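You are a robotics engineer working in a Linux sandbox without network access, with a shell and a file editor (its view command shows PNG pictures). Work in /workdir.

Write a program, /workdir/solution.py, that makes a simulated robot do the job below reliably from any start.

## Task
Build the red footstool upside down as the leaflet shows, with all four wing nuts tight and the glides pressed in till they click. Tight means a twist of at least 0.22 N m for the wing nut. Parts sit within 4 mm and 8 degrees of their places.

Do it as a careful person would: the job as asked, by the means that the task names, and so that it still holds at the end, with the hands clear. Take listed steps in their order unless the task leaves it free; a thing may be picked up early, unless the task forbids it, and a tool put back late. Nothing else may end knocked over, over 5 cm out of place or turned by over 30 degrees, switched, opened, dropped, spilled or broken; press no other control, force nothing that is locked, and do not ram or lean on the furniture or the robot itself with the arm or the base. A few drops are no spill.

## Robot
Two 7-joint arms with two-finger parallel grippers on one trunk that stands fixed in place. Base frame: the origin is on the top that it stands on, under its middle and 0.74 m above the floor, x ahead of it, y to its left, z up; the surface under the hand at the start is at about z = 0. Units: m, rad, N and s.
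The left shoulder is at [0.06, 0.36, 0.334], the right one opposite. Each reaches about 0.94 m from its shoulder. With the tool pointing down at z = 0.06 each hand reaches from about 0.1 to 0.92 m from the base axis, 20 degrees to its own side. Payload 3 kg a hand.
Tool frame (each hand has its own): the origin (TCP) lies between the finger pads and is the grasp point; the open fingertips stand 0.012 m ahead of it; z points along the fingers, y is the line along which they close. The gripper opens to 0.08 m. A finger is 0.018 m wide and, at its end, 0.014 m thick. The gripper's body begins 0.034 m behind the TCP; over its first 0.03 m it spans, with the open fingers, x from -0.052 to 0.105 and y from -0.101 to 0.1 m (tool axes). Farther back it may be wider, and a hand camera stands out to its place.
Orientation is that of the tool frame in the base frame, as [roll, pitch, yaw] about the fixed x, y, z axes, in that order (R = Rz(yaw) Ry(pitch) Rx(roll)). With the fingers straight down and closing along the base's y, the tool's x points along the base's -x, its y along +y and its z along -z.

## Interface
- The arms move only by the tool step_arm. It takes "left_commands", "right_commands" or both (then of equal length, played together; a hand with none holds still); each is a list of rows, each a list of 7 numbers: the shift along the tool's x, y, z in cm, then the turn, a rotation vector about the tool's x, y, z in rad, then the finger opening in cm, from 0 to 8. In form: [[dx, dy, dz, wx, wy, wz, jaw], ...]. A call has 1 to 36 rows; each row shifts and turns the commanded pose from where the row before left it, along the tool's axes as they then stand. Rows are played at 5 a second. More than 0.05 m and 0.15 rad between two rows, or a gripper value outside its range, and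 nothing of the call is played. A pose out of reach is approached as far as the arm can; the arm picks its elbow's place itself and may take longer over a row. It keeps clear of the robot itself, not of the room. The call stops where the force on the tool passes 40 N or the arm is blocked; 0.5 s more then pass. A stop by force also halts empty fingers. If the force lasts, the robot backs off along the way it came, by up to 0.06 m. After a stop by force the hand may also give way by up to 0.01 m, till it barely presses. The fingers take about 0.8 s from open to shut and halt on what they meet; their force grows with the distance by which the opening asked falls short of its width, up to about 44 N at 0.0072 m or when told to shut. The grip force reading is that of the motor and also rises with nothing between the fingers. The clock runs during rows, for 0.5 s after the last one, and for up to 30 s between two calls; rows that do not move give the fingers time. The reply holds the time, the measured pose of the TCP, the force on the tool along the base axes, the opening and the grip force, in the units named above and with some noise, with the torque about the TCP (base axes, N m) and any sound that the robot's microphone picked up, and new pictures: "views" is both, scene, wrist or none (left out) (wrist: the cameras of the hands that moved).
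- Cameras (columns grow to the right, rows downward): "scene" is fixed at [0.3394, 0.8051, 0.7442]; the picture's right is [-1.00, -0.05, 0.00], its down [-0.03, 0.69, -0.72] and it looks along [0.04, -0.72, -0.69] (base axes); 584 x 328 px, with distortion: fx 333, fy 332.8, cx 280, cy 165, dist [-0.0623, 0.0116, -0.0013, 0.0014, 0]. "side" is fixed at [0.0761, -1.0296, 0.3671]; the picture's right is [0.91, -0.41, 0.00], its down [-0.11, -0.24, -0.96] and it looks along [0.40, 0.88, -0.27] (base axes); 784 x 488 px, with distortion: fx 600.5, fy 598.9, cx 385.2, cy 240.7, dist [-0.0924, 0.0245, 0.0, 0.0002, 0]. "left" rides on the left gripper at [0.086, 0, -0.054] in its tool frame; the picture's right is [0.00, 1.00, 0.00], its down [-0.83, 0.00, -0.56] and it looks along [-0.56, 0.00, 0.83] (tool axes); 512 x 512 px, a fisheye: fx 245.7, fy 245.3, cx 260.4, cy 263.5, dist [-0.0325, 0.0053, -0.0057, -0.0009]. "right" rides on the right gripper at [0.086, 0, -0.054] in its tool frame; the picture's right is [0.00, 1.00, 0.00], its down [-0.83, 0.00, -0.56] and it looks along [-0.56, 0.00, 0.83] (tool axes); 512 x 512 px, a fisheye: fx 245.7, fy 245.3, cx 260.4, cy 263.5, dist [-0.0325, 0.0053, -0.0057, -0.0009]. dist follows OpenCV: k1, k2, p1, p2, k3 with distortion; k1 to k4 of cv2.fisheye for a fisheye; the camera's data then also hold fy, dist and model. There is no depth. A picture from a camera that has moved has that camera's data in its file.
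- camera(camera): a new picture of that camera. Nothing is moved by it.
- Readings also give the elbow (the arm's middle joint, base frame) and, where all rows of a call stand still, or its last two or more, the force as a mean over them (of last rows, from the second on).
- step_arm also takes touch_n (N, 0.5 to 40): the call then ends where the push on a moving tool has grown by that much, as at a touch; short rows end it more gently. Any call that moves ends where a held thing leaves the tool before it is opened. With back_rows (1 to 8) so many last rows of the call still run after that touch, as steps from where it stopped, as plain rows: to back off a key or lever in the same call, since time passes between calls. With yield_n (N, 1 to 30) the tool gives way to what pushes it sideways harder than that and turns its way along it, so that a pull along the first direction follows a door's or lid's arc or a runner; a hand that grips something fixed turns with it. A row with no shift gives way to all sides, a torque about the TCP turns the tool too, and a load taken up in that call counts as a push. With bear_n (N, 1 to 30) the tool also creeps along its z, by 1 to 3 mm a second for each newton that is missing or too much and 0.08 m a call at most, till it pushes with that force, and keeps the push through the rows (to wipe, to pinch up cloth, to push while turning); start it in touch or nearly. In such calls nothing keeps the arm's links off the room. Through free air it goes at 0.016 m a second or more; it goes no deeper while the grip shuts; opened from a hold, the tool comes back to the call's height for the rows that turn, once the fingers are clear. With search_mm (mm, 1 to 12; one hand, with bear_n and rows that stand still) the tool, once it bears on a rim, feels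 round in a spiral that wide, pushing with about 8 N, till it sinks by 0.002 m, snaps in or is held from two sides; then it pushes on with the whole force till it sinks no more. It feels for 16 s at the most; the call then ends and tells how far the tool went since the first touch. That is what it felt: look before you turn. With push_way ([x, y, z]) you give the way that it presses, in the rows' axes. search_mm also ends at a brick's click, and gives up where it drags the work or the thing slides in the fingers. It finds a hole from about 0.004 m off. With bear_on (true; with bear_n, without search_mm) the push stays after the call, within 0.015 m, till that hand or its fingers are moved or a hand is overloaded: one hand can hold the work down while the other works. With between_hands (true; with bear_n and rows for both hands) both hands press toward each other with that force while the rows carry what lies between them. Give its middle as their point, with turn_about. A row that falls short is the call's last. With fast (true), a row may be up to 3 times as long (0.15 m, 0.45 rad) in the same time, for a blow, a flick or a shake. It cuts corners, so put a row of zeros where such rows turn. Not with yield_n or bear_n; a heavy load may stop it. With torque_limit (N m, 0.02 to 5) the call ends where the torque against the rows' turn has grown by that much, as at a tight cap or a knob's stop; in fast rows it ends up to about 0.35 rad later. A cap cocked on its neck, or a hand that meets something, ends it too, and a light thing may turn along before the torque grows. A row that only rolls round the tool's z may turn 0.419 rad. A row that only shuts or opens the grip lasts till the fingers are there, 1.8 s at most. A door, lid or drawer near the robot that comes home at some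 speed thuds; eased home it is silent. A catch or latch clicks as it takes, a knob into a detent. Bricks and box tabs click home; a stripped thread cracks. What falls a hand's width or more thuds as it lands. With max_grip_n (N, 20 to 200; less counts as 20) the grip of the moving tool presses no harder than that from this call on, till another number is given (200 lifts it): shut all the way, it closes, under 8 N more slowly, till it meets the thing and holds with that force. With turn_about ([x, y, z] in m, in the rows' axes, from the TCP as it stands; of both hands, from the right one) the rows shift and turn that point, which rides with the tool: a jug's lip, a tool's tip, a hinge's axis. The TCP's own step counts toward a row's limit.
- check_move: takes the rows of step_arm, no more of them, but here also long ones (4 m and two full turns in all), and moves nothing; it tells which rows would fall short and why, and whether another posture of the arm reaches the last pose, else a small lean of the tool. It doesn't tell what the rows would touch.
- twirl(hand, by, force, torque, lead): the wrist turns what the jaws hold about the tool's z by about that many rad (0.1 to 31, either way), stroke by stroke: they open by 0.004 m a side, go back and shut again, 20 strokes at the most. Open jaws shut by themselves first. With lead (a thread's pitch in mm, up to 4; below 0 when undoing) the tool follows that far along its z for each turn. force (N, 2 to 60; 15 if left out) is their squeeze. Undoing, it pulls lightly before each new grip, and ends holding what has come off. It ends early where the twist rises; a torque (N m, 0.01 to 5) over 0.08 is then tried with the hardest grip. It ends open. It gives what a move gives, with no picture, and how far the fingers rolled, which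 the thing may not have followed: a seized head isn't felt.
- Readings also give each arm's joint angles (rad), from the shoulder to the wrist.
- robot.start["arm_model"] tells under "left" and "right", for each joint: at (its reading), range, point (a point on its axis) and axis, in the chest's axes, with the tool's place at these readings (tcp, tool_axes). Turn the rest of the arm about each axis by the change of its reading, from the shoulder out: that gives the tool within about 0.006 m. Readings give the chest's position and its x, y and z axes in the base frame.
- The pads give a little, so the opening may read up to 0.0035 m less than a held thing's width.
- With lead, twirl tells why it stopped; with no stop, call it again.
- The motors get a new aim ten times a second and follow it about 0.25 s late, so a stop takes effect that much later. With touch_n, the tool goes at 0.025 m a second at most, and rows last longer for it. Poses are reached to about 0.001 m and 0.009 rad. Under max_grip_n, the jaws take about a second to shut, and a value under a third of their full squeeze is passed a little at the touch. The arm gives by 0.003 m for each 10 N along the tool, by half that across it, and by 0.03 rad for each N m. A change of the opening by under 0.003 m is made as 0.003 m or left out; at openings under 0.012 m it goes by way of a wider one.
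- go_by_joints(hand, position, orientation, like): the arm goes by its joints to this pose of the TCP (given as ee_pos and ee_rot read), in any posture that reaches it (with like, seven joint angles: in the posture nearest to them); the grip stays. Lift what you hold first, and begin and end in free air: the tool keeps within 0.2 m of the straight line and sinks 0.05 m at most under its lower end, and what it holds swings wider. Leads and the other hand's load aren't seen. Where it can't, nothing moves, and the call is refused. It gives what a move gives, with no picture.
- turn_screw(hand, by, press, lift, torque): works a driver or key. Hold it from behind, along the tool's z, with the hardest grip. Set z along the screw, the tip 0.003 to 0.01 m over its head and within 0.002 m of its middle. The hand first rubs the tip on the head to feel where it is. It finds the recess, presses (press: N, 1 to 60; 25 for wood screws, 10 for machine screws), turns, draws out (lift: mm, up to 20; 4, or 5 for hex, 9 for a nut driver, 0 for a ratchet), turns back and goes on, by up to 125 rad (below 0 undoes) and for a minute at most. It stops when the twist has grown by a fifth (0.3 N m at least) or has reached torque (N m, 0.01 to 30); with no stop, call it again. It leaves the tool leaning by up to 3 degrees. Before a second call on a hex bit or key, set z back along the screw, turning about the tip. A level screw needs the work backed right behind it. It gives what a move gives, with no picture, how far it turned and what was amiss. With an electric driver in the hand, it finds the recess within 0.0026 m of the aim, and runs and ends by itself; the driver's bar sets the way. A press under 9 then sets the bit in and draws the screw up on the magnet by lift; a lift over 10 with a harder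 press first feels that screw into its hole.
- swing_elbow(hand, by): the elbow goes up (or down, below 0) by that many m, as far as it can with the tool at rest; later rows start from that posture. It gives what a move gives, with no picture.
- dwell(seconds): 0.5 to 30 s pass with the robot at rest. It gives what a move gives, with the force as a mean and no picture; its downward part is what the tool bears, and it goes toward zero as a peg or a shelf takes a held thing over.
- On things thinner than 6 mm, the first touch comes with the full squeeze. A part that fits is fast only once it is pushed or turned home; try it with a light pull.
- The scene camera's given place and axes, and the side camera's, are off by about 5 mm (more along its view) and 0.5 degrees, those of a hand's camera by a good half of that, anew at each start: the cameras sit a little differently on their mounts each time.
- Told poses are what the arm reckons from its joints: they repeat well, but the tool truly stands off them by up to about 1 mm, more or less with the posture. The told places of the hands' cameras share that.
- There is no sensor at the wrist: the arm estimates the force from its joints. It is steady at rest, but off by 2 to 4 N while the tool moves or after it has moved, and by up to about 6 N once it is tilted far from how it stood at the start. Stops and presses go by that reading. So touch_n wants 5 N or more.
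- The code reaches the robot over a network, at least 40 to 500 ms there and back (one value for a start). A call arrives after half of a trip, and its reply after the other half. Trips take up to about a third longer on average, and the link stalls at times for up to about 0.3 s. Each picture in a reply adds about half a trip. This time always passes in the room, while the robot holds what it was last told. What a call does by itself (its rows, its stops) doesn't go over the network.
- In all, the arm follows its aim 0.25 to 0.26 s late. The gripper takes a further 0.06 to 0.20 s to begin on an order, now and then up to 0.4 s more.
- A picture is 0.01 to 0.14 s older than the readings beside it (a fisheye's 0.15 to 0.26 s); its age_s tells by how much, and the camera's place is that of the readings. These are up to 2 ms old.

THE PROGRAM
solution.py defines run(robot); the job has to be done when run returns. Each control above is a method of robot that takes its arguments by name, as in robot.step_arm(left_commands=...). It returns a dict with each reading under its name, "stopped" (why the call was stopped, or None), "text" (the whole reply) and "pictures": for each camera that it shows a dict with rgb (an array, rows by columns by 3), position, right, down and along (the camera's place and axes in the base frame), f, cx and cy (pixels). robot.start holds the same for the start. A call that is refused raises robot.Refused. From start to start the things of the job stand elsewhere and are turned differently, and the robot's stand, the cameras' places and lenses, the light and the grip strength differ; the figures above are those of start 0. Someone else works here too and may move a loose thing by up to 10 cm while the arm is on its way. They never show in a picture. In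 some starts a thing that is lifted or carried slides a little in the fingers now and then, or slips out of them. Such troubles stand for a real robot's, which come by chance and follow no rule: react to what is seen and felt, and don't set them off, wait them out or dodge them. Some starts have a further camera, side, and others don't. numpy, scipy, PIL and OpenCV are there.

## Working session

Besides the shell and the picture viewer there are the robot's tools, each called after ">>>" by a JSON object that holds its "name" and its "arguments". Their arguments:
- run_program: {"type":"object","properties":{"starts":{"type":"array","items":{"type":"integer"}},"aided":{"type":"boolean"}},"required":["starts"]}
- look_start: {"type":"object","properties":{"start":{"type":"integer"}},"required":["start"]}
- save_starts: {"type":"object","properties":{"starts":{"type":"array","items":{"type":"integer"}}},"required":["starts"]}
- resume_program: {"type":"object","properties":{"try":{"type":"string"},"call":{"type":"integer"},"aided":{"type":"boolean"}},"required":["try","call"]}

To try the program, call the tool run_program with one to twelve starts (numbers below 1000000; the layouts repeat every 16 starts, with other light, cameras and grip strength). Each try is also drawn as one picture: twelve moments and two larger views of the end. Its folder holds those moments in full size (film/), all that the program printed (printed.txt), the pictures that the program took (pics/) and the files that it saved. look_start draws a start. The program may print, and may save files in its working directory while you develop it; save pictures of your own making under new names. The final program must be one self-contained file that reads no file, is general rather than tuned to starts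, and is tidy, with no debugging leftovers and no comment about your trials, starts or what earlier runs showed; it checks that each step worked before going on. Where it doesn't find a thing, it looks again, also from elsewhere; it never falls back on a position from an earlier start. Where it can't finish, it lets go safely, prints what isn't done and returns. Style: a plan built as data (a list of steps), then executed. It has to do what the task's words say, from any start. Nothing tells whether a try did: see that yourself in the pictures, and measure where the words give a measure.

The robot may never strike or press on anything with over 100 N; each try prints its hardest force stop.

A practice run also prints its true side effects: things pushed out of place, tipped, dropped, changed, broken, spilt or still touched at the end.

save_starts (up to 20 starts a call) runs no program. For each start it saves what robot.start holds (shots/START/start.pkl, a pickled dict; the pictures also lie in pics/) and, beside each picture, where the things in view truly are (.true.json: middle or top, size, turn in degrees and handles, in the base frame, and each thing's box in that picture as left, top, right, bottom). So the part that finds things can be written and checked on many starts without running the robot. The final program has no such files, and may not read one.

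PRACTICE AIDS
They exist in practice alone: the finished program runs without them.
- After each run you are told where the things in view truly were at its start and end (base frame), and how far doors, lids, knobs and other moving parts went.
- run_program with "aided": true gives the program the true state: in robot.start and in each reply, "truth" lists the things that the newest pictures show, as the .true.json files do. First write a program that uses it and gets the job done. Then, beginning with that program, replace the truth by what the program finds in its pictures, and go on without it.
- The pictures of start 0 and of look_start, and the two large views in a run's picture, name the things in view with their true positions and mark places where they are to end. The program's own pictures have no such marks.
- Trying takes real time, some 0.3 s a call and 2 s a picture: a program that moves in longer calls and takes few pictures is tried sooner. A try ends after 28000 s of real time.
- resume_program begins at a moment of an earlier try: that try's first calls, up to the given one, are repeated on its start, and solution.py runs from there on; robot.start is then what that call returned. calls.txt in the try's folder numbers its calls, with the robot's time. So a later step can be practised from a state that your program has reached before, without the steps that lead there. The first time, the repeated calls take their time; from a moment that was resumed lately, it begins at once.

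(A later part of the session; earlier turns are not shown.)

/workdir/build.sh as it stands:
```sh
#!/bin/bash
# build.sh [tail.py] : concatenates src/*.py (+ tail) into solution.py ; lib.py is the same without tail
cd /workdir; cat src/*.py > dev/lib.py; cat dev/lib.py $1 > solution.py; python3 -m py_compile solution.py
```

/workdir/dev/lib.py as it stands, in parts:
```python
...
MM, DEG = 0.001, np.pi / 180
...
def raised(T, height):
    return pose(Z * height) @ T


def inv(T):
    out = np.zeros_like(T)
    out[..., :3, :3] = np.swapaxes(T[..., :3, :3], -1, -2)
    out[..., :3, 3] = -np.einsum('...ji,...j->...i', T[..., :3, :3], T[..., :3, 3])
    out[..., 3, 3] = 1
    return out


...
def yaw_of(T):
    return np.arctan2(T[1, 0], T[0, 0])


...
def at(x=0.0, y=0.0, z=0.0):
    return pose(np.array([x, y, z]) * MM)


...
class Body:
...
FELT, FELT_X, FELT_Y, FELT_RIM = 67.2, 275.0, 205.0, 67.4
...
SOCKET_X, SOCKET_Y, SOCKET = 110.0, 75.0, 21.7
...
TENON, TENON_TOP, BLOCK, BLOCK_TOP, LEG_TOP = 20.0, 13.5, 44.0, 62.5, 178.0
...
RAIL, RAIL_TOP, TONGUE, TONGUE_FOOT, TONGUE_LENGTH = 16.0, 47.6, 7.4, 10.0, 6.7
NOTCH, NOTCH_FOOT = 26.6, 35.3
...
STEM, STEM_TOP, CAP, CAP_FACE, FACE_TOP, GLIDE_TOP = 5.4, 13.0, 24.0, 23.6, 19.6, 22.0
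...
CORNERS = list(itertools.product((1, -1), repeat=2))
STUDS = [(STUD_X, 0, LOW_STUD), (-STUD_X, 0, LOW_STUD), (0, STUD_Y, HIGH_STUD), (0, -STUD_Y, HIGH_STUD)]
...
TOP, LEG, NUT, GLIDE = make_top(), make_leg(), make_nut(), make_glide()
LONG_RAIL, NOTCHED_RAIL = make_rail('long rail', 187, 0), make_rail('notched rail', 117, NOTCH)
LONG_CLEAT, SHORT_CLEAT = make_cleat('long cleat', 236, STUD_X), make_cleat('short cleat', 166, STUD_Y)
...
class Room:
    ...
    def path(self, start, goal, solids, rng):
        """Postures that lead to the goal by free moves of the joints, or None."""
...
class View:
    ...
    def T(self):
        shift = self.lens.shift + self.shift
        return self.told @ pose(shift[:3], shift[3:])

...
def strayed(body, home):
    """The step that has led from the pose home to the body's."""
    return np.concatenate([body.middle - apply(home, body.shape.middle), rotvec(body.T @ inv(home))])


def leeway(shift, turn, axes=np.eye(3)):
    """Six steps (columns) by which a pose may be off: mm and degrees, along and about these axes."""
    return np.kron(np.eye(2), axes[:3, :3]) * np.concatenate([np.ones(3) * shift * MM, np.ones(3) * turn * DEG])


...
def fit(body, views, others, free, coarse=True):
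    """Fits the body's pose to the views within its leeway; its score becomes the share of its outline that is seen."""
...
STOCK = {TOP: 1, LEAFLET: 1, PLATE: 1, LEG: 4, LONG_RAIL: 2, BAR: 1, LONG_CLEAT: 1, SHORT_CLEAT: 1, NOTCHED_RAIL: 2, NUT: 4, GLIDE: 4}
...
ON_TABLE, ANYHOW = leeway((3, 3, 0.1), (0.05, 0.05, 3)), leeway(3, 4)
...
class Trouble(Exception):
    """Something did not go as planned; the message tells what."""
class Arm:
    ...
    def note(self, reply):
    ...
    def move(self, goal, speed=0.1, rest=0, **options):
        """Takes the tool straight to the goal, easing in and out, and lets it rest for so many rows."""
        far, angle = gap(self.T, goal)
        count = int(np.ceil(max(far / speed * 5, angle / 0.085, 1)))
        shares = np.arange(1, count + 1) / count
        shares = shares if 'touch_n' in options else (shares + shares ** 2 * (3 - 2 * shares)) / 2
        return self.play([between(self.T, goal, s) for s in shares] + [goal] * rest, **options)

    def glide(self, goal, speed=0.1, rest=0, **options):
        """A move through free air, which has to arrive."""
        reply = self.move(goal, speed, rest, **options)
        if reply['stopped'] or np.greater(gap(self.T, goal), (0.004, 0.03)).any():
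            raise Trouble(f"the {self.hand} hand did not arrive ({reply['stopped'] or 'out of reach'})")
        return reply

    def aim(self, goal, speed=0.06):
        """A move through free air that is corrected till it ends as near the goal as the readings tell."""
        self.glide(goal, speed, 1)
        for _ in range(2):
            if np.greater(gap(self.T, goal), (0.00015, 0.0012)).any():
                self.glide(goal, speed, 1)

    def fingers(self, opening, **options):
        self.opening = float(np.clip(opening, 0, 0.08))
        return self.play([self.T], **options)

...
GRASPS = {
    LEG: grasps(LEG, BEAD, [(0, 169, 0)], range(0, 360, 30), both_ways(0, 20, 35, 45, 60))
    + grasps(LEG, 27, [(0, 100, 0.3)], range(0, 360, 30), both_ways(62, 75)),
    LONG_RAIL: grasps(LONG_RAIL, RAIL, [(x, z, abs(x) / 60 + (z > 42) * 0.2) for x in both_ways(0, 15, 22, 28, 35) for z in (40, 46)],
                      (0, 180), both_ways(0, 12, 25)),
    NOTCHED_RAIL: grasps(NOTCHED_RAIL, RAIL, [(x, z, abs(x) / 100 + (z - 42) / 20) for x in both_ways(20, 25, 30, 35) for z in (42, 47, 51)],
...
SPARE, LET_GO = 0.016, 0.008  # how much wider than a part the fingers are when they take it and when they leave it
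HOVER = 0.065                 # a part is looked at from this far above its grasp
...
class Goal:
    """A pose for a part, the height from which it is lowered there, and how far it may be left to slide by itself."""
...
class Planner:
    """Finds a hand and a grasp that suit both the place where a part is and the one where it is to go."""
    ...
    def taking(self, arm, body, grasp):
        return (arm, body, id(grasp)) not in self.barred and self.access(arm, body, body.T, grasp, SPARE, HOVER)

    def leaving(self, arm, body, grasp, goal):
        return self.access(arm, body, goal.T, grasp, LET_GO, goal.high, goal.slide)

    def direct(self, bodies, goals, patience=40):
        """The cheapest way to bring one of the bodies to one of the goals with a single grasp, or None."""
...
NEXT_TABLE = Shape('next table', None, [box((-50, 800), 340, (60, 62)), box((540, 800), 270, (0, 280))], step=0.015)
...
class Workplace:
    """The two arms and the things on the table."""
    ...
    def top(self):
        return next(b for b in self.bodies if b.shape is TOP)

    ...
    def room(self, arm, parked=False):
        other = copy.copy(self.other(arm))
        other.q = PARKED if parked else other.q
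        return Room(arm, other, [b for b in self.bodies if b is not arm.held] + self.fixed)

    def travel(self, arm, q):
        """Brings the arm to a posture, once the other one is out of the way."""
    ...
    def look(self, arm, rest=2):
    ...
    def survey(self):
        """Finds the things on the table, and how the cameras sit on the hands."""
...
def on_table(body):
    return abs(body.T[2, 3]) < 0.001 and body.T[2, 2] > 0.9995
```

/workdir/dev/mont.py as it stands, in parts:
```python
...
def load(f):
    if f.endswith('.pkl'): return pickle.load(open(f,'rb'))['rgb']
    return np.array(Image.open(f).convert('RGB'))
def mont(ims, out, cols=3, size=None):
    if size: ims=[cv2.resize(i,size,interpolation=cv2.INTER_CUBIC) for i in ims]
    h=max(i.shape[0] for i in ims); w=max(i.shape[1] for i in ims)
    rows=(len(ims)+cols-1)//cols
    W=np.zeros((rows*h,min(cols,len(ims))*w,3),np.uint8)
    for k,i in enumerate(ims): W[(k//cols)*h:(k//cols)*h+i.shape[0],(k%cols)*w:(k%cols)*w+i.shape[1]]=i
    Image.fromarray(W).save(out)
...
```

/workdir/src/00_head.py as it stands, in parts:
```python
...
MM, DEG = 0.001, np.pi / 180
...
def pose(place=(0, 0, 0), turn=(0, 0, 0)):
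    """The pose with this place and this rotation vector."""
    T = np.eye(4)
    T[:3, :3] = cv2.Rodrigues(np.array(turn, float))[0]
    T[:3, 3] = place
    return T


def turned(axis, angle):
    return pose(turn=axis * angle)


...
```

```bash
cd /workdir && ls pics runs data start0/pics shots/4 shots/4/pics; cat dev/t_detect.py; cat dev/dims.py; cat dev/mont.py; python3 -c "
import json
for t in json.load(open('shots/4/pics/000_scene.true.json'))['things']: print(t)"
```

```text
data:
found0.pkl
found1.pkl
found10.pkl
found11.pkl
found12.pkl
found13.pkl
found14.pkl
found15.pkl
found17.pkl
found2.pkl
found3.pkl
found4.pkl
found5.pkl
found6.pkl
found7.pkl
found8.pkl
found9.pkl
survey0.pkl
survey1.pkl
survey10.pkl
survey11.pkl
survey12.pkl
survey13.pkl
survey14.pkl
survey15.pkl
survey17.pkl
survey2.pkl
survey3.pkl
survey4.pkl
survey5.pkl
survey6.pkl
survey7.pkl
survey8.pkl
survey9.pkl

pics:
a.png
b.png
scene_all0.png
scene_all1.png
tmp.png

runs:
002_start0
003_start0
004_start0
004_start14
004_start15
004_start4
006_start1
007_start0
007_start10
007_start11
007_start12
007_start2
007_start3
007_start4
007_start5
007_start6
007_start7
007_start8
007_start9
008_start13
008_start14
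008_start15
008_start17

shots/4:
pics
start.pkl

shots/4/pics:
000_left.json
000_left.png
000_left.true.json
000_right.json
000_right.png
000_right.true.json
000_scene.json
000_scene.png
000_scene.true.json
000_side.json
000_side.png
000_side.true.json

start0/pics:
000_left.json
000_left.png
000_right.json
000_right.png
000_scene.json
000_scene.png
000_side.json
000_side.png
import sys; sys.path.insert(0,'/workdir/dev')
from dv import *
REG=((-0.07,-0.72,0),(0.8,0.72,0.2))
def detect(n, debug=False):
    lib.DEBUG=debug
    views,lenses=survey(n); bodies=[]; rng=np.random.default_rng(0); ts=[time.time()]
    y0,y1=table_ends(views); REG=((-0.07,y0,0),(0.8,y1,0.2)); print(round(y0,2),round(y1,2),end=' ')
    discover([TOP],views,bodies,[Body(STAND,np.eye(4))],((0,-0.6,0.05),(0.8,0.6,0.085)),rng,0.2); ts.append(time.time())
    calibrate(bodies,views,bodies,(6,5,4,3,2.5,2,1.5)); ts.append(time.time())
    discover([LEAFLET],views,bodies,[Body(STAND,np.eye(4))],((0.4,y0,0),(0.86,y1,0.22)),rng,0.3); ts.append(time.time())
    discover([s for s in STOCK if s.colour=='wood'],views,bodies,[Body(STAND,np.eye(4))],REG,rng,0.5); ts.append(time.time())
    calibrate([b for b in bodies if abs(b.T[2,3])<0.0005 and b.T[2,2]>0.9999 and b.shape is not LEAFLET],views,bodies,(2.5,2,1.5)); ts.append(time.time())
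    discover([NUT,GLIDE],views,bodies,[Body(STAND,np.eye(4))],REG,rng,0.55); ts.append(time.time())
    return views,bodies,np.diff(ts).round(1)
def report(n,bodies):
    out=[]; used=set()
    for t in truth(n):
        c=[b for b in bodies if b.shape is SH[t['name']] and norm(b.middle-t['centre'])<0.008]
        if not c: out.append(f"MISSING {t['name']} {t['centre']} {t['tilt']}"); continue
        b=c[0]; used.add(b); per={LEG:360,GLIDE:1e-6}.get(b.shape,180)*DEG
        e=wrap(yaw_of(b.T)-t['yaw']*DEG,per)/DEG; tilt=np.arccos(b.T[2,2].clip(-1,1))/DEG
        if (abs(e)>4 and t['tilt']==0) or abs(tilt-t['tilt'])>3: out.append(f"YAW {t['name']} {t['centre']} {e:.0f} tilt {tilt:.0f}/{t['tilt']}")
    for s,k in STOCK.items():
        have=[b for b in bodies if b.shape is s]
        if len(have)<k: out.append(f'lack {s.name} {k-len(have)}')
        out+=[f'FALSE {s.name} {b.middle} {b.score:.2f}' for b in have if b not in used and s not in (NUT,GLIDE,LEAFLET,PLATE,BAR)]
    return out
if __name__=='__main__':
  for n in map(int,sys.argv[1:]):
    views,bodies,ts=detect(n,len(sys.argv)==2)
    print(n,ts,'min',min((round(b.score,2),b.shape.name) for b in bodies),report(n,bodies), [(b.T[:2,3].round(2),round(yaw_of(b.T)/DEG)) for b in bodies if b.shape is LEAFLET])
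    pickle.dump([(b.shape.name,b.T,b.score) for b in bodies],open(f'/workdir/data/found{n}.pkl','wb'))
  mont([draw(views[k],bodies,zoom=2) for k in (1,6)],'/workdir/pics/tmp.png',2)
"""dims refinement: scenes = list of (bodies, views)"""
import sys; sys.path.insert(0,'/workdir/dev')
from dv import *
SRC = open('/workdir/src/25_parts.py').read()
HEAD, TAIL = SRC[:SRC.index('CORNERS =')], SRC[SRC.index('CORNERS ='):]
def dims0():
    g = {}; exec(HEAD, g); return {k: v for k, v in g.items() if k.isupper()}
def shapes(d):
    g = dict(vars(lib)); g.update(d); exec(TAIL, g); return {v.name: v for v in g.values() if isinstance(v, Shape)}
def close(f, lenses, opening=0.08):
    p = pickle.load(open(f, 'rb')); v = View(p, None or Lens(), np.eye(4), opening, BASES)
    cam = pose((0.086, 0, -0.054)); cam[:3, :3] = np.array([[0, 1, 0], [-np.cos(34*DEG), 0, -np.sin(34*DEG)], [-np.sin(34*DEG), 0, np.cos(34*DEG)]]).T
    hand = 'right' if any(k in f for k in ('top_', 'rail_', 'cleat_')) else 'left'
    return View(p, lenses[hand], v.told @ inv(cam), opening, BASES)
def refine(scenes, d, names, rounds=4, sig=1.0):
    d0 = dict(d)
    for it in range(rounds):
        S = shapes(d); alt = {k: shapes({**d, k: d[k] + 0.2}) for k in names}
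        def sig_(x): return np.concatenate([x.edges.point.ravel()] + ([x.girths.point.ravel(), x.girths.radius] if x.girths else []))
        diff = {k: [n for n in S if sig_(alt[k][n]).shape != sig_(S[n]).shape or not np.allclose(sig_(alt[k][n]), sig_(S[n]), atol=1e-7)] for k in names}
        P = len(names); Hs, gs = np.eye(P) / sig ** 2, np.array([(d0[k] - d[k]) / sig ** 2 for k in names])
        for bodies, views in scenes:
            for b in bodies: b.shape = S[b.shape.name]
            calibrate(bodies, views, bodies, (2, 1.5))
            lenses = list({id(v.lens): v.lens for v in views}.values()); owners = bodies + lenses + views
            col = {id(o): P + 6 * k + np.arange(6) for k, o in enumerate(owners)}
            spread = np.concatenate([np.diag(leeway((5, 5, 0.1), (0.05, 0.05, 5)))] * len(bodies) + [np.diag(leeway(4, 0.3))] * len(lenses) + [np.diag(leeway(0.1, 0.02))] * len(views))
            H = np.diag(np.r_[np.zeros(P), spread ** -2]); g = np.zeros(len(H))
            for b in bodies:
                for v in views:
                    t = Trace(b, v, bodies, 4)
                    if len(t) < 3: continue
                    found, w = equations(t, 2.0); D = np.zeros((len(t), P))
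                    for i, k in enumerate(names):
                        if b.shape.name in diff[k]:
                            u = Trace(Body(alt[k][b.shape.name], b.T), v, [], 0)
                            if not len(u): continue
                            dist, j = cKDTree(np.c_[u.points * 1000, np.abs(u.normals) * 5]).query(np.c_[t.points * 1000, np.abs(t.normals) * 5])
                            D[:, i] = np.where(dist < 0.6, (t.pull * (u.points[j] - t.points)).sum(1) / 0.2, 0)
                    J = np.hstack([D, t.by_body(), t.by_camera(), t.by_camera()]); k = np.r_[np.arange(P), col[id(b)], col[id(v.lens)], col[id(v)]]
                    w = w * np.minimum(norm(t.pull) / 1000, 2) ** 2
                    H[np.ix_(k, k)] += J.T * w @ J; g[k] += J.T * w @ found
            A = np.linalg.solve(H[P:, P:], np.c_[H[P:, :P], g[P:]])
            Hs += H[:P, :P] - H[:P, P:] @ A[:, :P]; gs += g[:P] - H[:P, P:] @ A[:, P]
        step = np.linalg.solve(Hs, gs); sd = np.sqrt(np.diag(np.linalg.inv(Hs)))
        for k, s in zip(names, step): d[k] += s
    print(', '.join(f'{k} {d0[k]:.1f}->{d[k]:.2f}({s:.2f})' for k, s in zip(names, sd)))
    S = shapes(d)
    for bodies, views in scenes:
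        for b in bodies: b.shape = S[b.shape.name]
    return d
import sys, pickle, numpy as np, cv2
from PIL import Image
def load(f):
    if f.endswith('.pkl'): return pickle.load(open(f,'rb'))['rgb']
    return np.array(Image.open(f).convert('RGB'))
def mont(ims, out, cols=3, size=None):
    if size: ims=[cv2.resize(i,size,interpolation=cv2.INTER_CUBIC) for i in ims]
    h=max(i.shape[0] for i in ims); w=max(i.shape[1] for i in ims)
    rows=(len(ims)+cols-1)//cols
    W=np.zeros((rows*h,min(cols,len(ims))*w,3),np.uint8)
    for k,i in enumerate(ims): W[(k//cols)*h:(k//cols)*h+i.shape[0],(k%cols)*w:(k%cols)*w+i.shape[1]]=i
    Image.fromarray(W).save(out)
if __name__=='__main__':
    mont([load(f) for f in sys.argv[4:]], sys.argv[1], int(sys.argv[2]), (int(sys.argv[3]),)*2 if int(sys.argv[3]) else None)
{'name': 'padded footstool top', 'centre': [0.362, -0.204, 0.069], 'size': [0.29, 0.22, 0.138], 'yaw': -92.0, 'tilt': 0, 'foot_top_z': [0.0, 0.138], 'box': [233, 128, 304, 207]}
{'name': 'turned leg', 'centre': [0.333, 0.258, 0.089], 'size': [0.044, 0.044, 0.178], 'yaw': 92.0, 'tilt': 0, 'foot_top_z': [0.0, 0.178], 'box': [308, 256, 327, 286]}
{'name': 'turned leg', 'centre': [0.175, 0.204, 0.089], 'size': [0.044, 0.044, 0.178], 'yaw': 180.0, 'tilt': 0, 'foot_top_z': [0.0, 0.178], 'box': [345, 224, 367, 256]}
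{'name': 'turned leg', 'centre': [0.564, 0.017, 0.089], 'size': [0.044, 0.044, 0.178], 'yaw': 76.0, 'tilt': 0, 'foot_top_z': [0.0, 0.178], 'box': [218, 209, 235, 240]}
{'name': 'turned leg', 'centre': [0.531, -0.09, 0.089], 'size': [0.044, 0.044, 0.178], 'yaw': 156.0, 'tilt': 0, 'foot_top_z': [0.0, 0.178], 'box': [220, 178, 235, 211]}
{'name': 'long rail', 'centre': [0.455, -0.487, 0.024], 'size': [0.187, 0.016, 0.048], 'yaw': -86.0, 'tilt': 0, 'foot_top_z': [0.0, 0.048]}
{'name': 'long rail', 'centre': [0.522, -0.473, 0.024], 'size': [0.187, 0.016, 0.048], 'yaw': -96.0, 'tilt': 0, 'foot_top_z': [0.0, 0.048], 'box': [201, 105, 207, 119]}
{'name': 'notched rail', 'centre': [0.182, -0.24, 0.024], 'size': [0.117, 0.016, 0.048], 'yaw': 108.0, 'tilt': 0, 'foot_top_z': [0.0, 0.048]}
{'name': 'notched rail', 'centre': [0.405, -0.596, 0.024], 'size': [0.117, 0.016, 0.048], 'yaw': -100.0, 'tilt': 0, 'foot_top_z': [0.0, 0.048], 'box': [223, 84, 228, 98]}
{'name': 'long cleat', 'centre': [0.314, -0.512, 0.006], 'size': [0.236, 0.024, 0.012], 'yaw': -90.0, 'tilt': 0, 'foot_top_z': [0.0, 0.012], 'box': [242, 88, 263, 130]}
{'name': 'short cleat', 'centre': [0.186, -0.509, 0.006], 'size': [0.166, 0.024, 0.012], 'yaw': 44.0, 'tilt': 0, 'foot_top_z': [0.0, 0.012], 'box': [277, 88, 291, 104]}
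{'name': 'wing nut', 'centre': [0.453, -0.03, 0.01], 'size': [0.035, 0.014, 0.021], 'yaw': 3.0, 'tilt': 0, 'foot_top_z': [0.0, 0.021], 'box': [250, 211, 259, 217]}
{'name': 'wing nut', 'centre': [0.671, 0.047, 0.01], 'size': [0.035, 0.014, 0.021], 'yaw': 122.0, 'tilt': 0, 'foot_top_z': [0.0, 0.021], 'box': [195, 248, 203, 255]}
{'name': 'wing nut', 'centre': [0.553, 0.166, 0.01], 'size': [0.035, 0.014, 0.021], 'yaw': -14.0, 'tilt': 0, 'foot_top_z': [0.0, 0.021], 'box': [237, 271, 249, 277]}
{'name': 'wing nut', 'centre': [0.134, -0.032, 0.01], 'size': [0.035, 0.014, 0.021], 'yaw': -83.0, 'tilt': 0, 'foot_top_z': [0.0, 0.021], 'box': [334, 183, 340, 191]}
{'name': 'floor glide', 'centre': [0.115, 0.03, 0.011], 'size': [0.024, 0.024, 0.022], 'yaw': 49.0, 'tilt': 0, 'foot_top_z': [0.0, 0.022], 'box': [345, 197, 352, 203]}
```

View /workdir/start0/pics/000_scene.png

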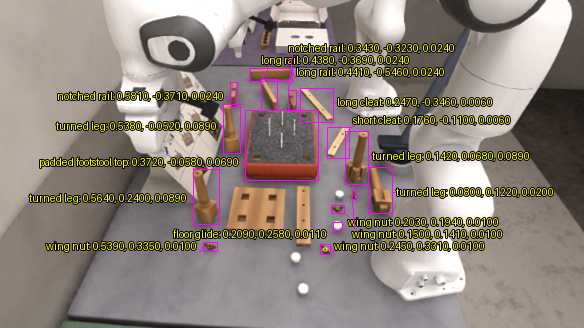

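```bash
cd /workdir && cat > src/75_seats.py <<'EOF'


# ---------------------------------------------------------------- where the parts go, in the top's frame

@dataclass(eq=False)
class Seat:
    """A place in the stool: the part that it takes, its pose there, and from how far above it is lowered."""
    shape: Shape
    T: np.ndarray
    high: float
    turns: tuple = (0, 180)
    slide: float = 0.0

    def goals(self, top):
        return [Goal(top.T @ self.T @ turned(Z, a * DEG), self.high, 0.0, self.slide, self) for a in self.turns]


def seat_pose(x, y, z, yaw=0):
    return at(x, y, z) @ turned(Z, yaw * DEG)


LEG_FOOT = FELT - TENON_TOP
LEG_SEATS = [Seat(LEG, seat_pose(i * SOCKET_X, j * SOCKET_Y, LEG_FOOT, yaw), 0.04, (0,))
             for i, j, yaw in ((-1, -1, 0), (1, -1, 90), (1, 1, 180), (-1, 1, 270))]
LONG_RAIL_SEATS = [Seat(LONG_RAIL, seat_pose(0, s * SOCKET_Y, FELT), 0.18) for s in (-1, 1)]
NOTCHED_RAIL_SEATS = [Seat(NOTCHED_RAIL, seat_pose(s * SOCKET_X, 0, FELT, 90), 0.18, slide=0.03) for s in (-1, 1)]
LONG_CLEAT_SEATS = [Seat(LONG_CLEAT, seat_pose(0, 0, FELT + NOTCH_FOOT), 0.14)]
SHORT_CLEAT_SEATS = [Seat(SHORT_CLEAT, seat_pose(0, 0, FELT + RAIL_TOP, 90), 0.13)]
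NUT_SEATS = [Seat(NUT, seat_pose(x, y, z - 2), 0.12, tuple(range(0, 360, 10))) for x, y, z in STUDS]
GLIDE_SEATS = [Seat(GLIDE, seat_pose(i * SOCKET_X, j * SOCKET_Y, LEG_FOOT + LEG_TOP - STEM_TOP), 0.035, tuple(range(0, 360, 30)), 0.008) for i, j in CORNERS]
EOF
./build.sh; cat > dev/t_plan.py <<'EOF'
import sys; sys.path.insert(0,'/workdir/dev')
from dv import *
BYNAME={s.name:s for s in STOCK}
class FakeRobot:
    def __init__(s,n): s.start=pickle.load(open(f'/workdir/shots/{n%16}/start.pkl','rb'))
def shop_of(n):
    shop=Workplace(FakeRobot(n))
    shop.bodies=[Body(BYNAME[k],T,s) for k,T,s in pickle.load(open(f'/workdir/data/found{n}.pkl','rb'))]
    shop.fixed[1:]=[Body(NEXT_TABLE, pose((0, y + 0.22 * np.sign(y), 0))) for y in (-0.72,0.72)]
    return shop
def describe(w):
    g=w.grasp.T; T0=w.body.T@g; T1=w.goal.T@g
    return f"{w.arm.hand[0]} c{w.cost:.1f} x{g[0,3]*1000:.0f} z{g[2,3]*1000:.0f} p{np.degrees(np.arcsin(g[2,0])):.0f}"
if __name__=='__main__':
  for n in map(int,sys.argv[1:]):
    shop=shop_of(n); print('layout',n)
    for seats in (LEG_SEATS,LONG_RAIL_SEATS,NOTCHED_RAIL_SEATS,LONG_CLEAT_SEATS,SHORT_CLEAT_SEATS,NUT_SEATS,GLIDE_SEATS):
        shape=seats[0].shape; out=[]; t=time.time()
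        for _ in seats:
            loose=shop.loose(shape); free=[s for s in seats if s not in shop.built]
            if not loose: out.append('NOPART'); break
            pl=Planner({a:shop.room(a,True) for a in shop.arms},shop.active,set())
            w=pl.direct(loose,[g for s in free for g in s.goals(shop.top)])
            if not w:
                b=loose[0]
                take={a.hand[0]:sum(bool(pl.taking(a,b,g)) for g in GRASPS[shape]) for a in shop.arms}
                leave={a.hand[0]:sum(bool(pl.leaving(a,b,g,free[0].goals(shop.top)[0])) for g in GRASPS[shape]) for a in shop.arms}
                out.append(f'NONE {b.T[:3,3].round(2)} take{take} leave{leave}')
                b.T=free[0].goals(shop.top)[0].T; shop.built[free[0]]=b
            else:
                out.append(describe(w)); w.body.T=w.goal.T; shop.built[w.goal.seat]=w.body; shop.active=w.arm
        print(f'  {shape.name} {time.time()-t:.0f}s:',' | '.join(out),flush=True)
EOF
export OMP_NUM_THREADS=1; timeout 500 python3 dev/t_plan.py 4 14
```

```text
layout 4
  leg 3s: l c0.5 x0 z169 p-0 | l c0.5 x0 z169 p-0 | l c1.4 x0 z169 p-0 | r c2.8 x0 z169 p20
  long rail 3s: r c1.4 x-22 z40 p-0 | r c3.2 x15 z40 p12
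  notched rail 25s: r c2.5 x-35 z51 p15 | NONE [ 0.18 -0.24 -0.  ] take{'l': 37, 'r': 14} leave{'l': 0, 'r': 1}
  long cleat 2s: r c1.4 x-26 z13 p-0
  short cleat 2s: r c3.2 x12 z15 p-12
  wing nut 54s: r c1.0 x0 z13 p-0 | r c1.0 x0 z13 p-0 | r c3.4 x0 z16 p40 | NONE [ 0.45 -0.03  0.  ] take{'l': 0, 'r': 0} leave{'l': 5, 'r': 5}
  glide 15s: r c2.2 x0 z20 p-0 | r c1.0 x0 z20 p-0 | r c2.1 x0 z20 p-0 | r c2.1 x0 z20 p-15
layout 14
  leg 2s: l c0.3 x0 z169 p-0 | l c0.3 x0 z169 p-0 | l c0.6 x0 z169 p-0 | l c3.0 x0 z169 p45
  long rail 3s: r c1.8 x-22 z40 p-0 | r c1.2 x-22 z46 p-0
  notched rail 7s: r c2.5 x35 z51 p15 | r c3.0 x35 z51 p15
  long cleat 1s: r c1.1 x-26 z13 p-0
  short cleat 1s: r c1.8 x-24 z13 p-0
  wing nut 54s: r c1.1 x0 z15 p-12 | l c1.6 x0 z13 p-0 | l c4.3 x0 z16 p-25 | NONE [0.22 0.01 0.  ] take{'l': 0, 'r': 0} leave{'l': 5, 'r': 5}
  glide 28s: l c1.0 x0 z20 p-0 | l c1.1 x0 z20 p-0 | r c2.3 x0 z20 p-0 | r c3.6 x0 z20 p30
```

```bash
cd /workdir && ls runs/002_start0 runs/003_start0 runs/004_start0 runs/004_start4 runs/004_start14 runs/006_start1; head -5 runs/006_start1/calls.txt; cat runs/006_start1/log.txt | tail -30
```

```text
runs/002_start0:
calls.txt
film
film.png
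pics
printed.txt
solution.py

runs/003_start0:
calls.txt
cleat_a.pkl
cleat_b.pkl
film
film.png
glide_a.pkl
leg_a.pkl
leg_b.pkl
leg_c.pkl
lying_a.pkl
nut_a.pkl
nut_b.pkl
pics
plate.pkl
printed.txt
rail_a.pkl
rail_b.pkl
rail_c.pkl
rail_d.pkl
rail_e.pkl
solution.py
top_a.pkl
top_b.pkl
top_c.pkl

runs/004_start0:
calls.txt
film
film.png
hand0.pkl
hand1.pkl
hand2.pkl
hand3.pkl
hand4.pkl
own0.pkl
own1.pkl
own2.pkl
own3.pkl
own4.pkl
pics
printed.txt
solution.py

runs/004_start14:
calls.txt
film
film.png
hand0.pkl
hand1.pkl
hand2.pkl
hand3.pkl
hand4.pkl
own0.pkl
own1.pkl
own2.pkl
own3.pkl
own4.pkl
pics
printed.txt
solution.py

runs/004_start4:
calls.txt
film
film.png
hand0.pkl
hand1.pkl
hand2.pkl
hand3.pkl
hand4.pkl
own0.pkl
own1.pkl
own2.pkl
own3.pkl
own4.pkl
pics
printed.txt
solution.py

runs/006_start1:
calls.txt
film
film.png
log.txt
pics
printed.txt
solution.py
survey.pkl
1 3.0 s go_by_joints
2 5.0 s go_by_joints
3 6.3 s dwell
4 6.8 s camera
5 9.4 s go_by_joints
  dwell [0.0001 0.0046] [ 0.398 -0.089  0.276  2.119 -0.213  1.379 -0.656]
path 1 0.005333478000000003
13.5 None 0.68 [ 0.011 -0.004 -0.01   0.005 -0.001 -0.006  0.002] [0.0007 0.0048]
  dwell [0.0004 0.0045] [ 1.087 -0.251  0.08   2.241 -0.113  1.726 -0.223]
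path 1 0.006586755999999971
19.2 None 2.01 [-0.002  0.001  0.    -0.001 -0.     0.     0.002] [0.0007 0.0045]
  dwell [0.0007 0.0019] [ 0.459 -0.33   0.045  2.421  0.213  1.005  1.789]
path 1 0.008882371999999972
24.5 None 1.5 [ 0.057 -0.001 -0.054 -0.001 -0.005 -0.     0.009] [0.0006 0.0036]
  dwell [0.0004 0.0054] [-0.59  -0.105 -0.141  2.086  0.162  1.726  0.302]
path 1 0.006481387999999977
28.7 None 0.8 [ 0.044 -0.002 -0.035  0.002 -0.009 -0.001  0.008] [0.0004 0.0029]
path 1 0.008359117999999999
31.5 None 0.59 [-0.116  0.005  0.115 -0.002 -0.006  0.     0.008] [0.0013 0.0058]
  dwell [0.0013 0.0048] [-0.487  0.068  0.426  1.874 -0.045  1.555 -0.044]
path 1 0.011416105999999981
36.1 None 0.95 [-0.028 -0.005  0.025  0.004  0.004 -0.004 -0.002] [0.0007 0.0045]
  dwell [0.0007 0.0027] [ 0.436 -0.093  0.236  2.124 -0.213  1.374 -0.658]
path 1 0.00783071099999999
40.9 None 0.64 [ 0.011 -0.001 -0.01   0.    -0.001  0.     0.001] [0.0004 0.0029]
  dwell [0.0003 0.0029] [ 1.087 -0.25   0.08   2.238 -0.113  1.73  -0.223]
path 1 0.0064282490000000525
46.6 None 2.01 [ 0.007  0.003 -0.008 -0.005 -0.002  0.002  0.002] [0.0009 0.0039]
  dwell [0.0006 0.0016] [ 0.468 -0.328  0.037  2.419  0.211  1.007  1.791]
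path 1 0.00891126199999992
51.8 None 1.5 [ 0.043  0.001 -0.044 -0.003 -0.001  0.002  0.007] [0.0009 0.0041]
  dwell [0.0005 0.0041] [-0.602 -0.103 -0.131  2.084  0.164  1.728  0.302]
path 1 0.010460843999999914
56.0 None 0.8 [ 0.035  0.002 -0.028 -0.004 -0.01   0.002  0.01 ] [0.0009 0.0019]
taken
```

```bash
cd /workdir && python3 - <<'EOF'
import sys; sys.path.insert(0,'dev')
from mont import *
ims=[load(f'runs/003_start0/{k}.pkl') for k in ('leg_a','leg_b','lying_a','nut_a','glide_a','top_b')]
mont(ims,'pics/tmp.png',3,(600,600))
EOF
```

```text
(no output)
```

View /workdir/pics/tmp.png

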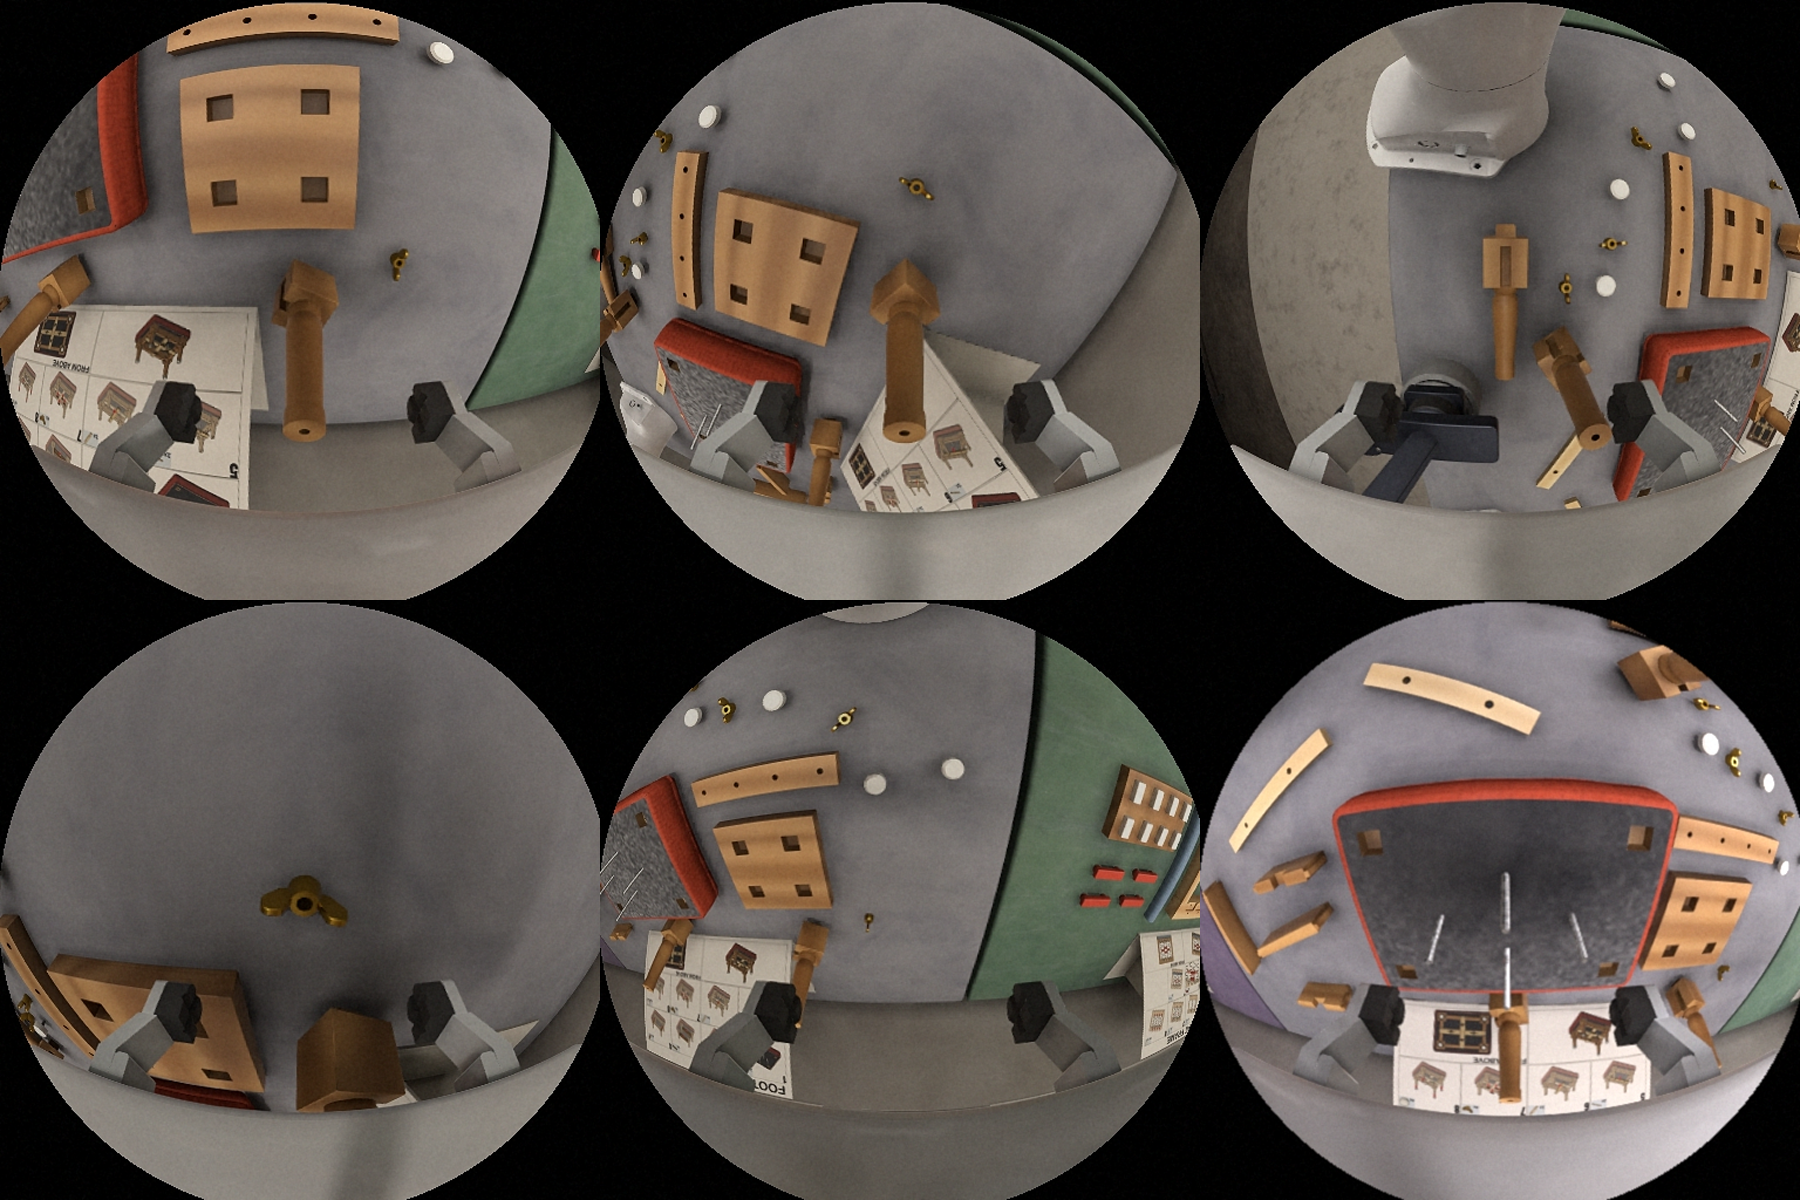

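```bash
cd /workdir && cat > src/80_job.py <<'EOF'


# ---------------------------------------------------------------- taking parts and setting them in

TOP_PLAY = leeway((1.5, 1.5, 0.7), (0.2, 0.2, 0.4))


class Builder(Workplace):
    """Moves parts from the table into the stool."""

    def choose(self, seats):
        free = [seat for seat in seats if seat not in self.built]
        planner = Planner({arm: self.room(arm, True) for arm in self.arms}, self.active, set())
        way = planner.direct(self.loose(seats[0].shape), [goal for seat in free for goal in seat.goals(self.top)])
        if not way:
            raise Trouble(f'no {seats[0].shape.name} can be reached')
        return way

    def fit_top(self, views):
        top, before = self.top, self.top.T
        fit(top, views, self.things, TOP_PLAY)
        for body in self.built.values():
            body.T = top.T @ inv(before) @ body.T
        NOTE('top', top, before)

    def fit_held(self, arm, view, wide=1.0):
        before = arm.held.T
        fit(arm.held, [view], self.things, wide * leeway((1.5, 0.4, 1), (0.7, 1.5, 1.5), arm.T))
        arm.in_hand = inv(arm.T) @ arm.held.T
        NOTE('held', arm.held, before, arm.T)

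    def take(self, way):
        arm, body, grasp = way.arm, way.body, way.grasp
        arm.fingers(grasp.width + SPARE)
        self.travel(arm, way.over_part)
        view, before = self.look(arm), body.T
        fit(body, [view], self.things, ON_TABLE if on_table(body) else ANYHOW)
        NOTE('part', body, before)
        T = body.T @ grasp.T
        arm.glide(raised(T, 0.03))
        if arm.move(T, 0.025, 1, touch_n=10)['stopped']:
            raise Trouble('touched')
        arm.fingers(0)
        arm.held, arm.in_hand = body, inv(arm.T) @ body.T
        arm.glide(raised(arm.T, HOVER))
        self.fit_held(arm, self.look(arm))

    def place(self, way):
        arm, body, seat = way.arm, way.body, way.goal.seat
        in_top = inv(self.top.T) @ way.goal.T
        self.travel(arm, way.over_goal)
        view = self.look(arm)
        self.fit_held(arm, view)
        self.fit_top([view])
        for height in (0.024,):
            arm.aim(raised(self.top.T @ in_top, height) @ inv(arm.in_hand))
            view = self.look(arm, 1)
            self.fit_held(arm, view)
            self.fit_top([view])
        goal = self.top.T @ in_top @ inv(arm.in_hand)
        arm.aim(raised(goal, 0.018))
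        arm.move(raised(goal, -0.003), 0.015, touch_n=8)
        SAY('depth', (arm.T[:3, 3] - goal[:3, 3]) / MM)
        arm.held = None
        arm.fingers(way.grasp.width + LET_GO)
        self.built[seat] = body
        arm.glide(raised(arm.T, seat.high))
        view, before = self.look(arm), self.top.T @ in_top
        self.fit_top([view])
        fit(body, [view], self.things, leeway(1.5, 1.5))
        NOTE('seated', body, self.top.T @ in_top)
def NOTE(*a): pass
def SAY(*a): pass
EOF
cat > dev/harness.py <<'EOF'


# ======== dev harness
import pickle, time, io, traceback
np.set_printoptions(precision=2, suppress=True, linewidth=200)
LOGF = open('log.txt', 'w', buffering=1)
def SAY(*a): print(*a, file=LOGF)
def NOTE(what, body, before, axes=None):
    s = strayed(body, before); R = (before if axes is None else axes)[:3, :3]
    SAY(f'  {what} {body.shape.name} score {body.score:.2f} at', body.T[:3, 3] / MM, f'yaw {yaw_of(body.T) / DEG:.1f} tilt {np.arccos(body.T[2, 2].clip(-1, 1)) / DEG:.1f} moved', s[:3] @ R / MM, s[3:] @ R / DEG)
class Spy:
    def __init__(s, robot, calls=0): s.r, s.start, s.Refused, s.calls, s.last = robot, robot.start, robot.Refused, calls, robot.start
    def __getattr__(s, name):
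        def call(**k):
            s.calls += 1
            hand = k.get('hand') or ('left' if 'left_commands' in k else 'right')
            opts = {a: (len(b) if a.endswith('commands') else b) for a, b in k.items() if a not in ('position', 'orientation', 'like', 'hand') and b != 'none'}
            try: r = getattr(s.r, name)(**k)
            except s.r.Refused as e:
                SAY(f'#{s.calls} {name} REFUSED', e); raise
            if hand + '_ee_pos' in r:
                s.last = r
                extra = [l for l in r['text'].split('\n') if l and not l.startswith(('time', 'left_', 'right_', 'chest'))]
                SAY(f'#{s.calls} t{r["time"]:.1f} {hand[0]} {name[:7]}', ' '.join(f'{a[:8]}={b}' for a, b in opts.items()), 'p', np.array(r[hand + '_ee_pos']) / MM, 'F', np.array(r[hand + '_contact_force']).round(1), 'M', np.array(r[hand + '_ft_torque']),
                    f'w{r[hand + "_gripper_width"] / MM:.1f} g{r[hand + "_grip_force"]}', r['stopped'] or '', ' | '.join(extra)[:400])
            return r
        return call
SHAPES = {k: v for k, v in globals().items() if isinstance(v, Shape)}
SHAPES.update({f'{k}{i}': s for k, v in list(globals().items()) if k.endswith('_SEATS') for i, s in enumerate(v)})
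def save(shop, name, extra=None):
    ids = {id(v): k for k, v in SHAPES.items()}; spy = shop.arms[0].robot
    class P(pickle.Pickler):
        def persistent_id(s, o):
            if o is spy: return 'robot'
            if isinstance(o, type) and o.__module__ == Body.__module__: return 'class ' + o.__name__
            return ids.get(id(o))
    with open(f'{name}.pkl', 'wb') as f: P(f).dump((spy.calls, shop, extra))
    SAY(f'== saved {name} at call {spy.calls}, cpu {time.process_time():.0f}')
def restore(robot, path):
    spy = Spy(robot)
    class U(pickle.Unpickler):
        def persistent_load(s, k): return spy if k == 'robot' else globals()[k[6:]] if k.startswith('class ') else SHAPES[k]
    spy.calls, shop, extra = U(open(path, 'rb')).load()
    for arm in shop.arms:
        if arm.hand + '_ee_pos' in robot.start: arm.note(robot.start)
    return shop, extra
_look = Workplace.look
def look_and_keep(self, arm, *a, **k):
    view = _look(self, arm, *a, **k); view.call = arm.robot.calls
    tones, view.tones = view.tones, None
    keep = copy.copy(view); keep.lens = copy.deepcopy(view.lens); view.tones = tones
    pickle.dump(({k: v for k, v in vars(keep).items() if k not in ('lens', 'hand')}, keep.lens.shift, keep.lens.gains, arm.width, arm.hand, [(b.shape.name, b.T, b is arm.held, b in self.built.values()) for b in self.bodies]), open(f'v{view.call}.pkl', 'wb'))
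    return view
Workplace.look = look_and_keep
EOF
cat > dev/t1.py <<'EOF'

def run(robot):
    try:
        shop = Builder(Spy(robot))
        shop.survey(); save(shop, 'survey')
        for k in range(4):
            way = shop.choose(LEG_SEATS)
            shop.take(way); save(shop, f'took{k}')
            shop.place(way); save(shop, f'leg{k}')
    except Exception:
        SAY(traceback.format_exc())
EOF
cat > build.sh <<'EOF'
#!/bin/bash
# build.sh [tail.py] : concatenates src/*.py (+ harness + tail) into solution.py ; lib.py is the same without tail
cd /workdir; cat src/*.py > dev/lib.py
if [ -n "$1" ]; then cat dev/lib.py dev/harness.py "$@" > solution.py; else cp dev/lib.py solution.py; fi
python3 -m py_compile solution.py
EOF
./build.sh dev/t1.py
```

```text
(no output)
```

>>> {"name": "run_program", "arguments": {"starts": [14]}}

```text
start 14: the program ran to its end; ended at 192 s after 114 calls; force stops 0; side effects: none; picture: runs/009_start14/film.png
truly, at the start (base frame, m): padded footstool top middle [0.372, 0.005, 0.069], turned -89.0 degrees; turned leg middle [0.609, 0.327, 0.089], turned -161.0 degrees; turned leg middle [0.469, 0.434, 0.089], turned -169.0 degrees; turned leg middle [0.191, 0.445, 0.089], turned -25.0 degrees; turned leg middle [0.534, 0.182, 0.089], turned 85.0 degrees; long rail middle [0.448, -0.252, 0.024], turned -86.0 degrees; long rail middle [0.594, -0.323, 0.024], turned 127.0 degrees; notched rail middle [0.381, -0.293, 0.024], turned 107.0 degrees; notched rail middle [0.464, -0.419, 0.024], turned -63.0 degrees; long cleat middle [0.293, -0.279, 0.006], turned -101.0 degrees; short cleat middle [0.147, -0.157, 0.006], turned 84.0 degrees; wing nut middle [0.186, 0.263, 0.01], turned 135.0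 degrees; wing nut middle [0.217, 0.011, 0.01], turned 76.0 degrees; wing nut middle [0.087, 0.128, 0.01], turned -35.0 degrees; wing nut middle [0.271, 0.453, 0.01], turned 169.0 degrees; floor glide middle [0.292, 0.52, 0.011], turned 50.0 degrees
truly, at the end (base frame, m): padded footstool top middle [0.372, 0.005, 0.069], turned -89.0 degrees; turned leg middle [0.298, -0.106, 0.144], turned 1.0 degrees; turned leg middle [0.445, 0.116, 0.144], turned -179.0 degrees; turned leg middle [0.296, 0.114, 0.144], turned -89.0 degrees; turned leg middle [0.45, -0.103, 0.144], turned 91.0 degrees; long rail middle [0.448, -0.252, 0.024], turned -86.0 degrees; long rail middle [0.594, -0.323, 0.024], turned 127.0 degrees; notched rail middle [0.381, -0.293, 0.024], turned 107.0 degrees; notched rail middle [0.464, -0.419, 0.024], turned -63.0 degrees; long cleat middle [0.293, -0.279, 0.006], turned -101.0 degrees; short cleat middle [0.147, -0.157, 0.006], turned 84.0 degrees; wing nut middle [0.186, 0.263, 0.01], turned 135.0 degrees; wing nut middle [0.217, 0.011, 0.01], turned 76.0 degrees; wing nut middle [0.087, 0.128, 0.01], turned -35.0 degrees; wing nut middle [0.271, 0.453, 0.01], turned 169.0 degrees; floor glide middle [0.292, 0.52, 0.011], turned 50.0 degrees
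```

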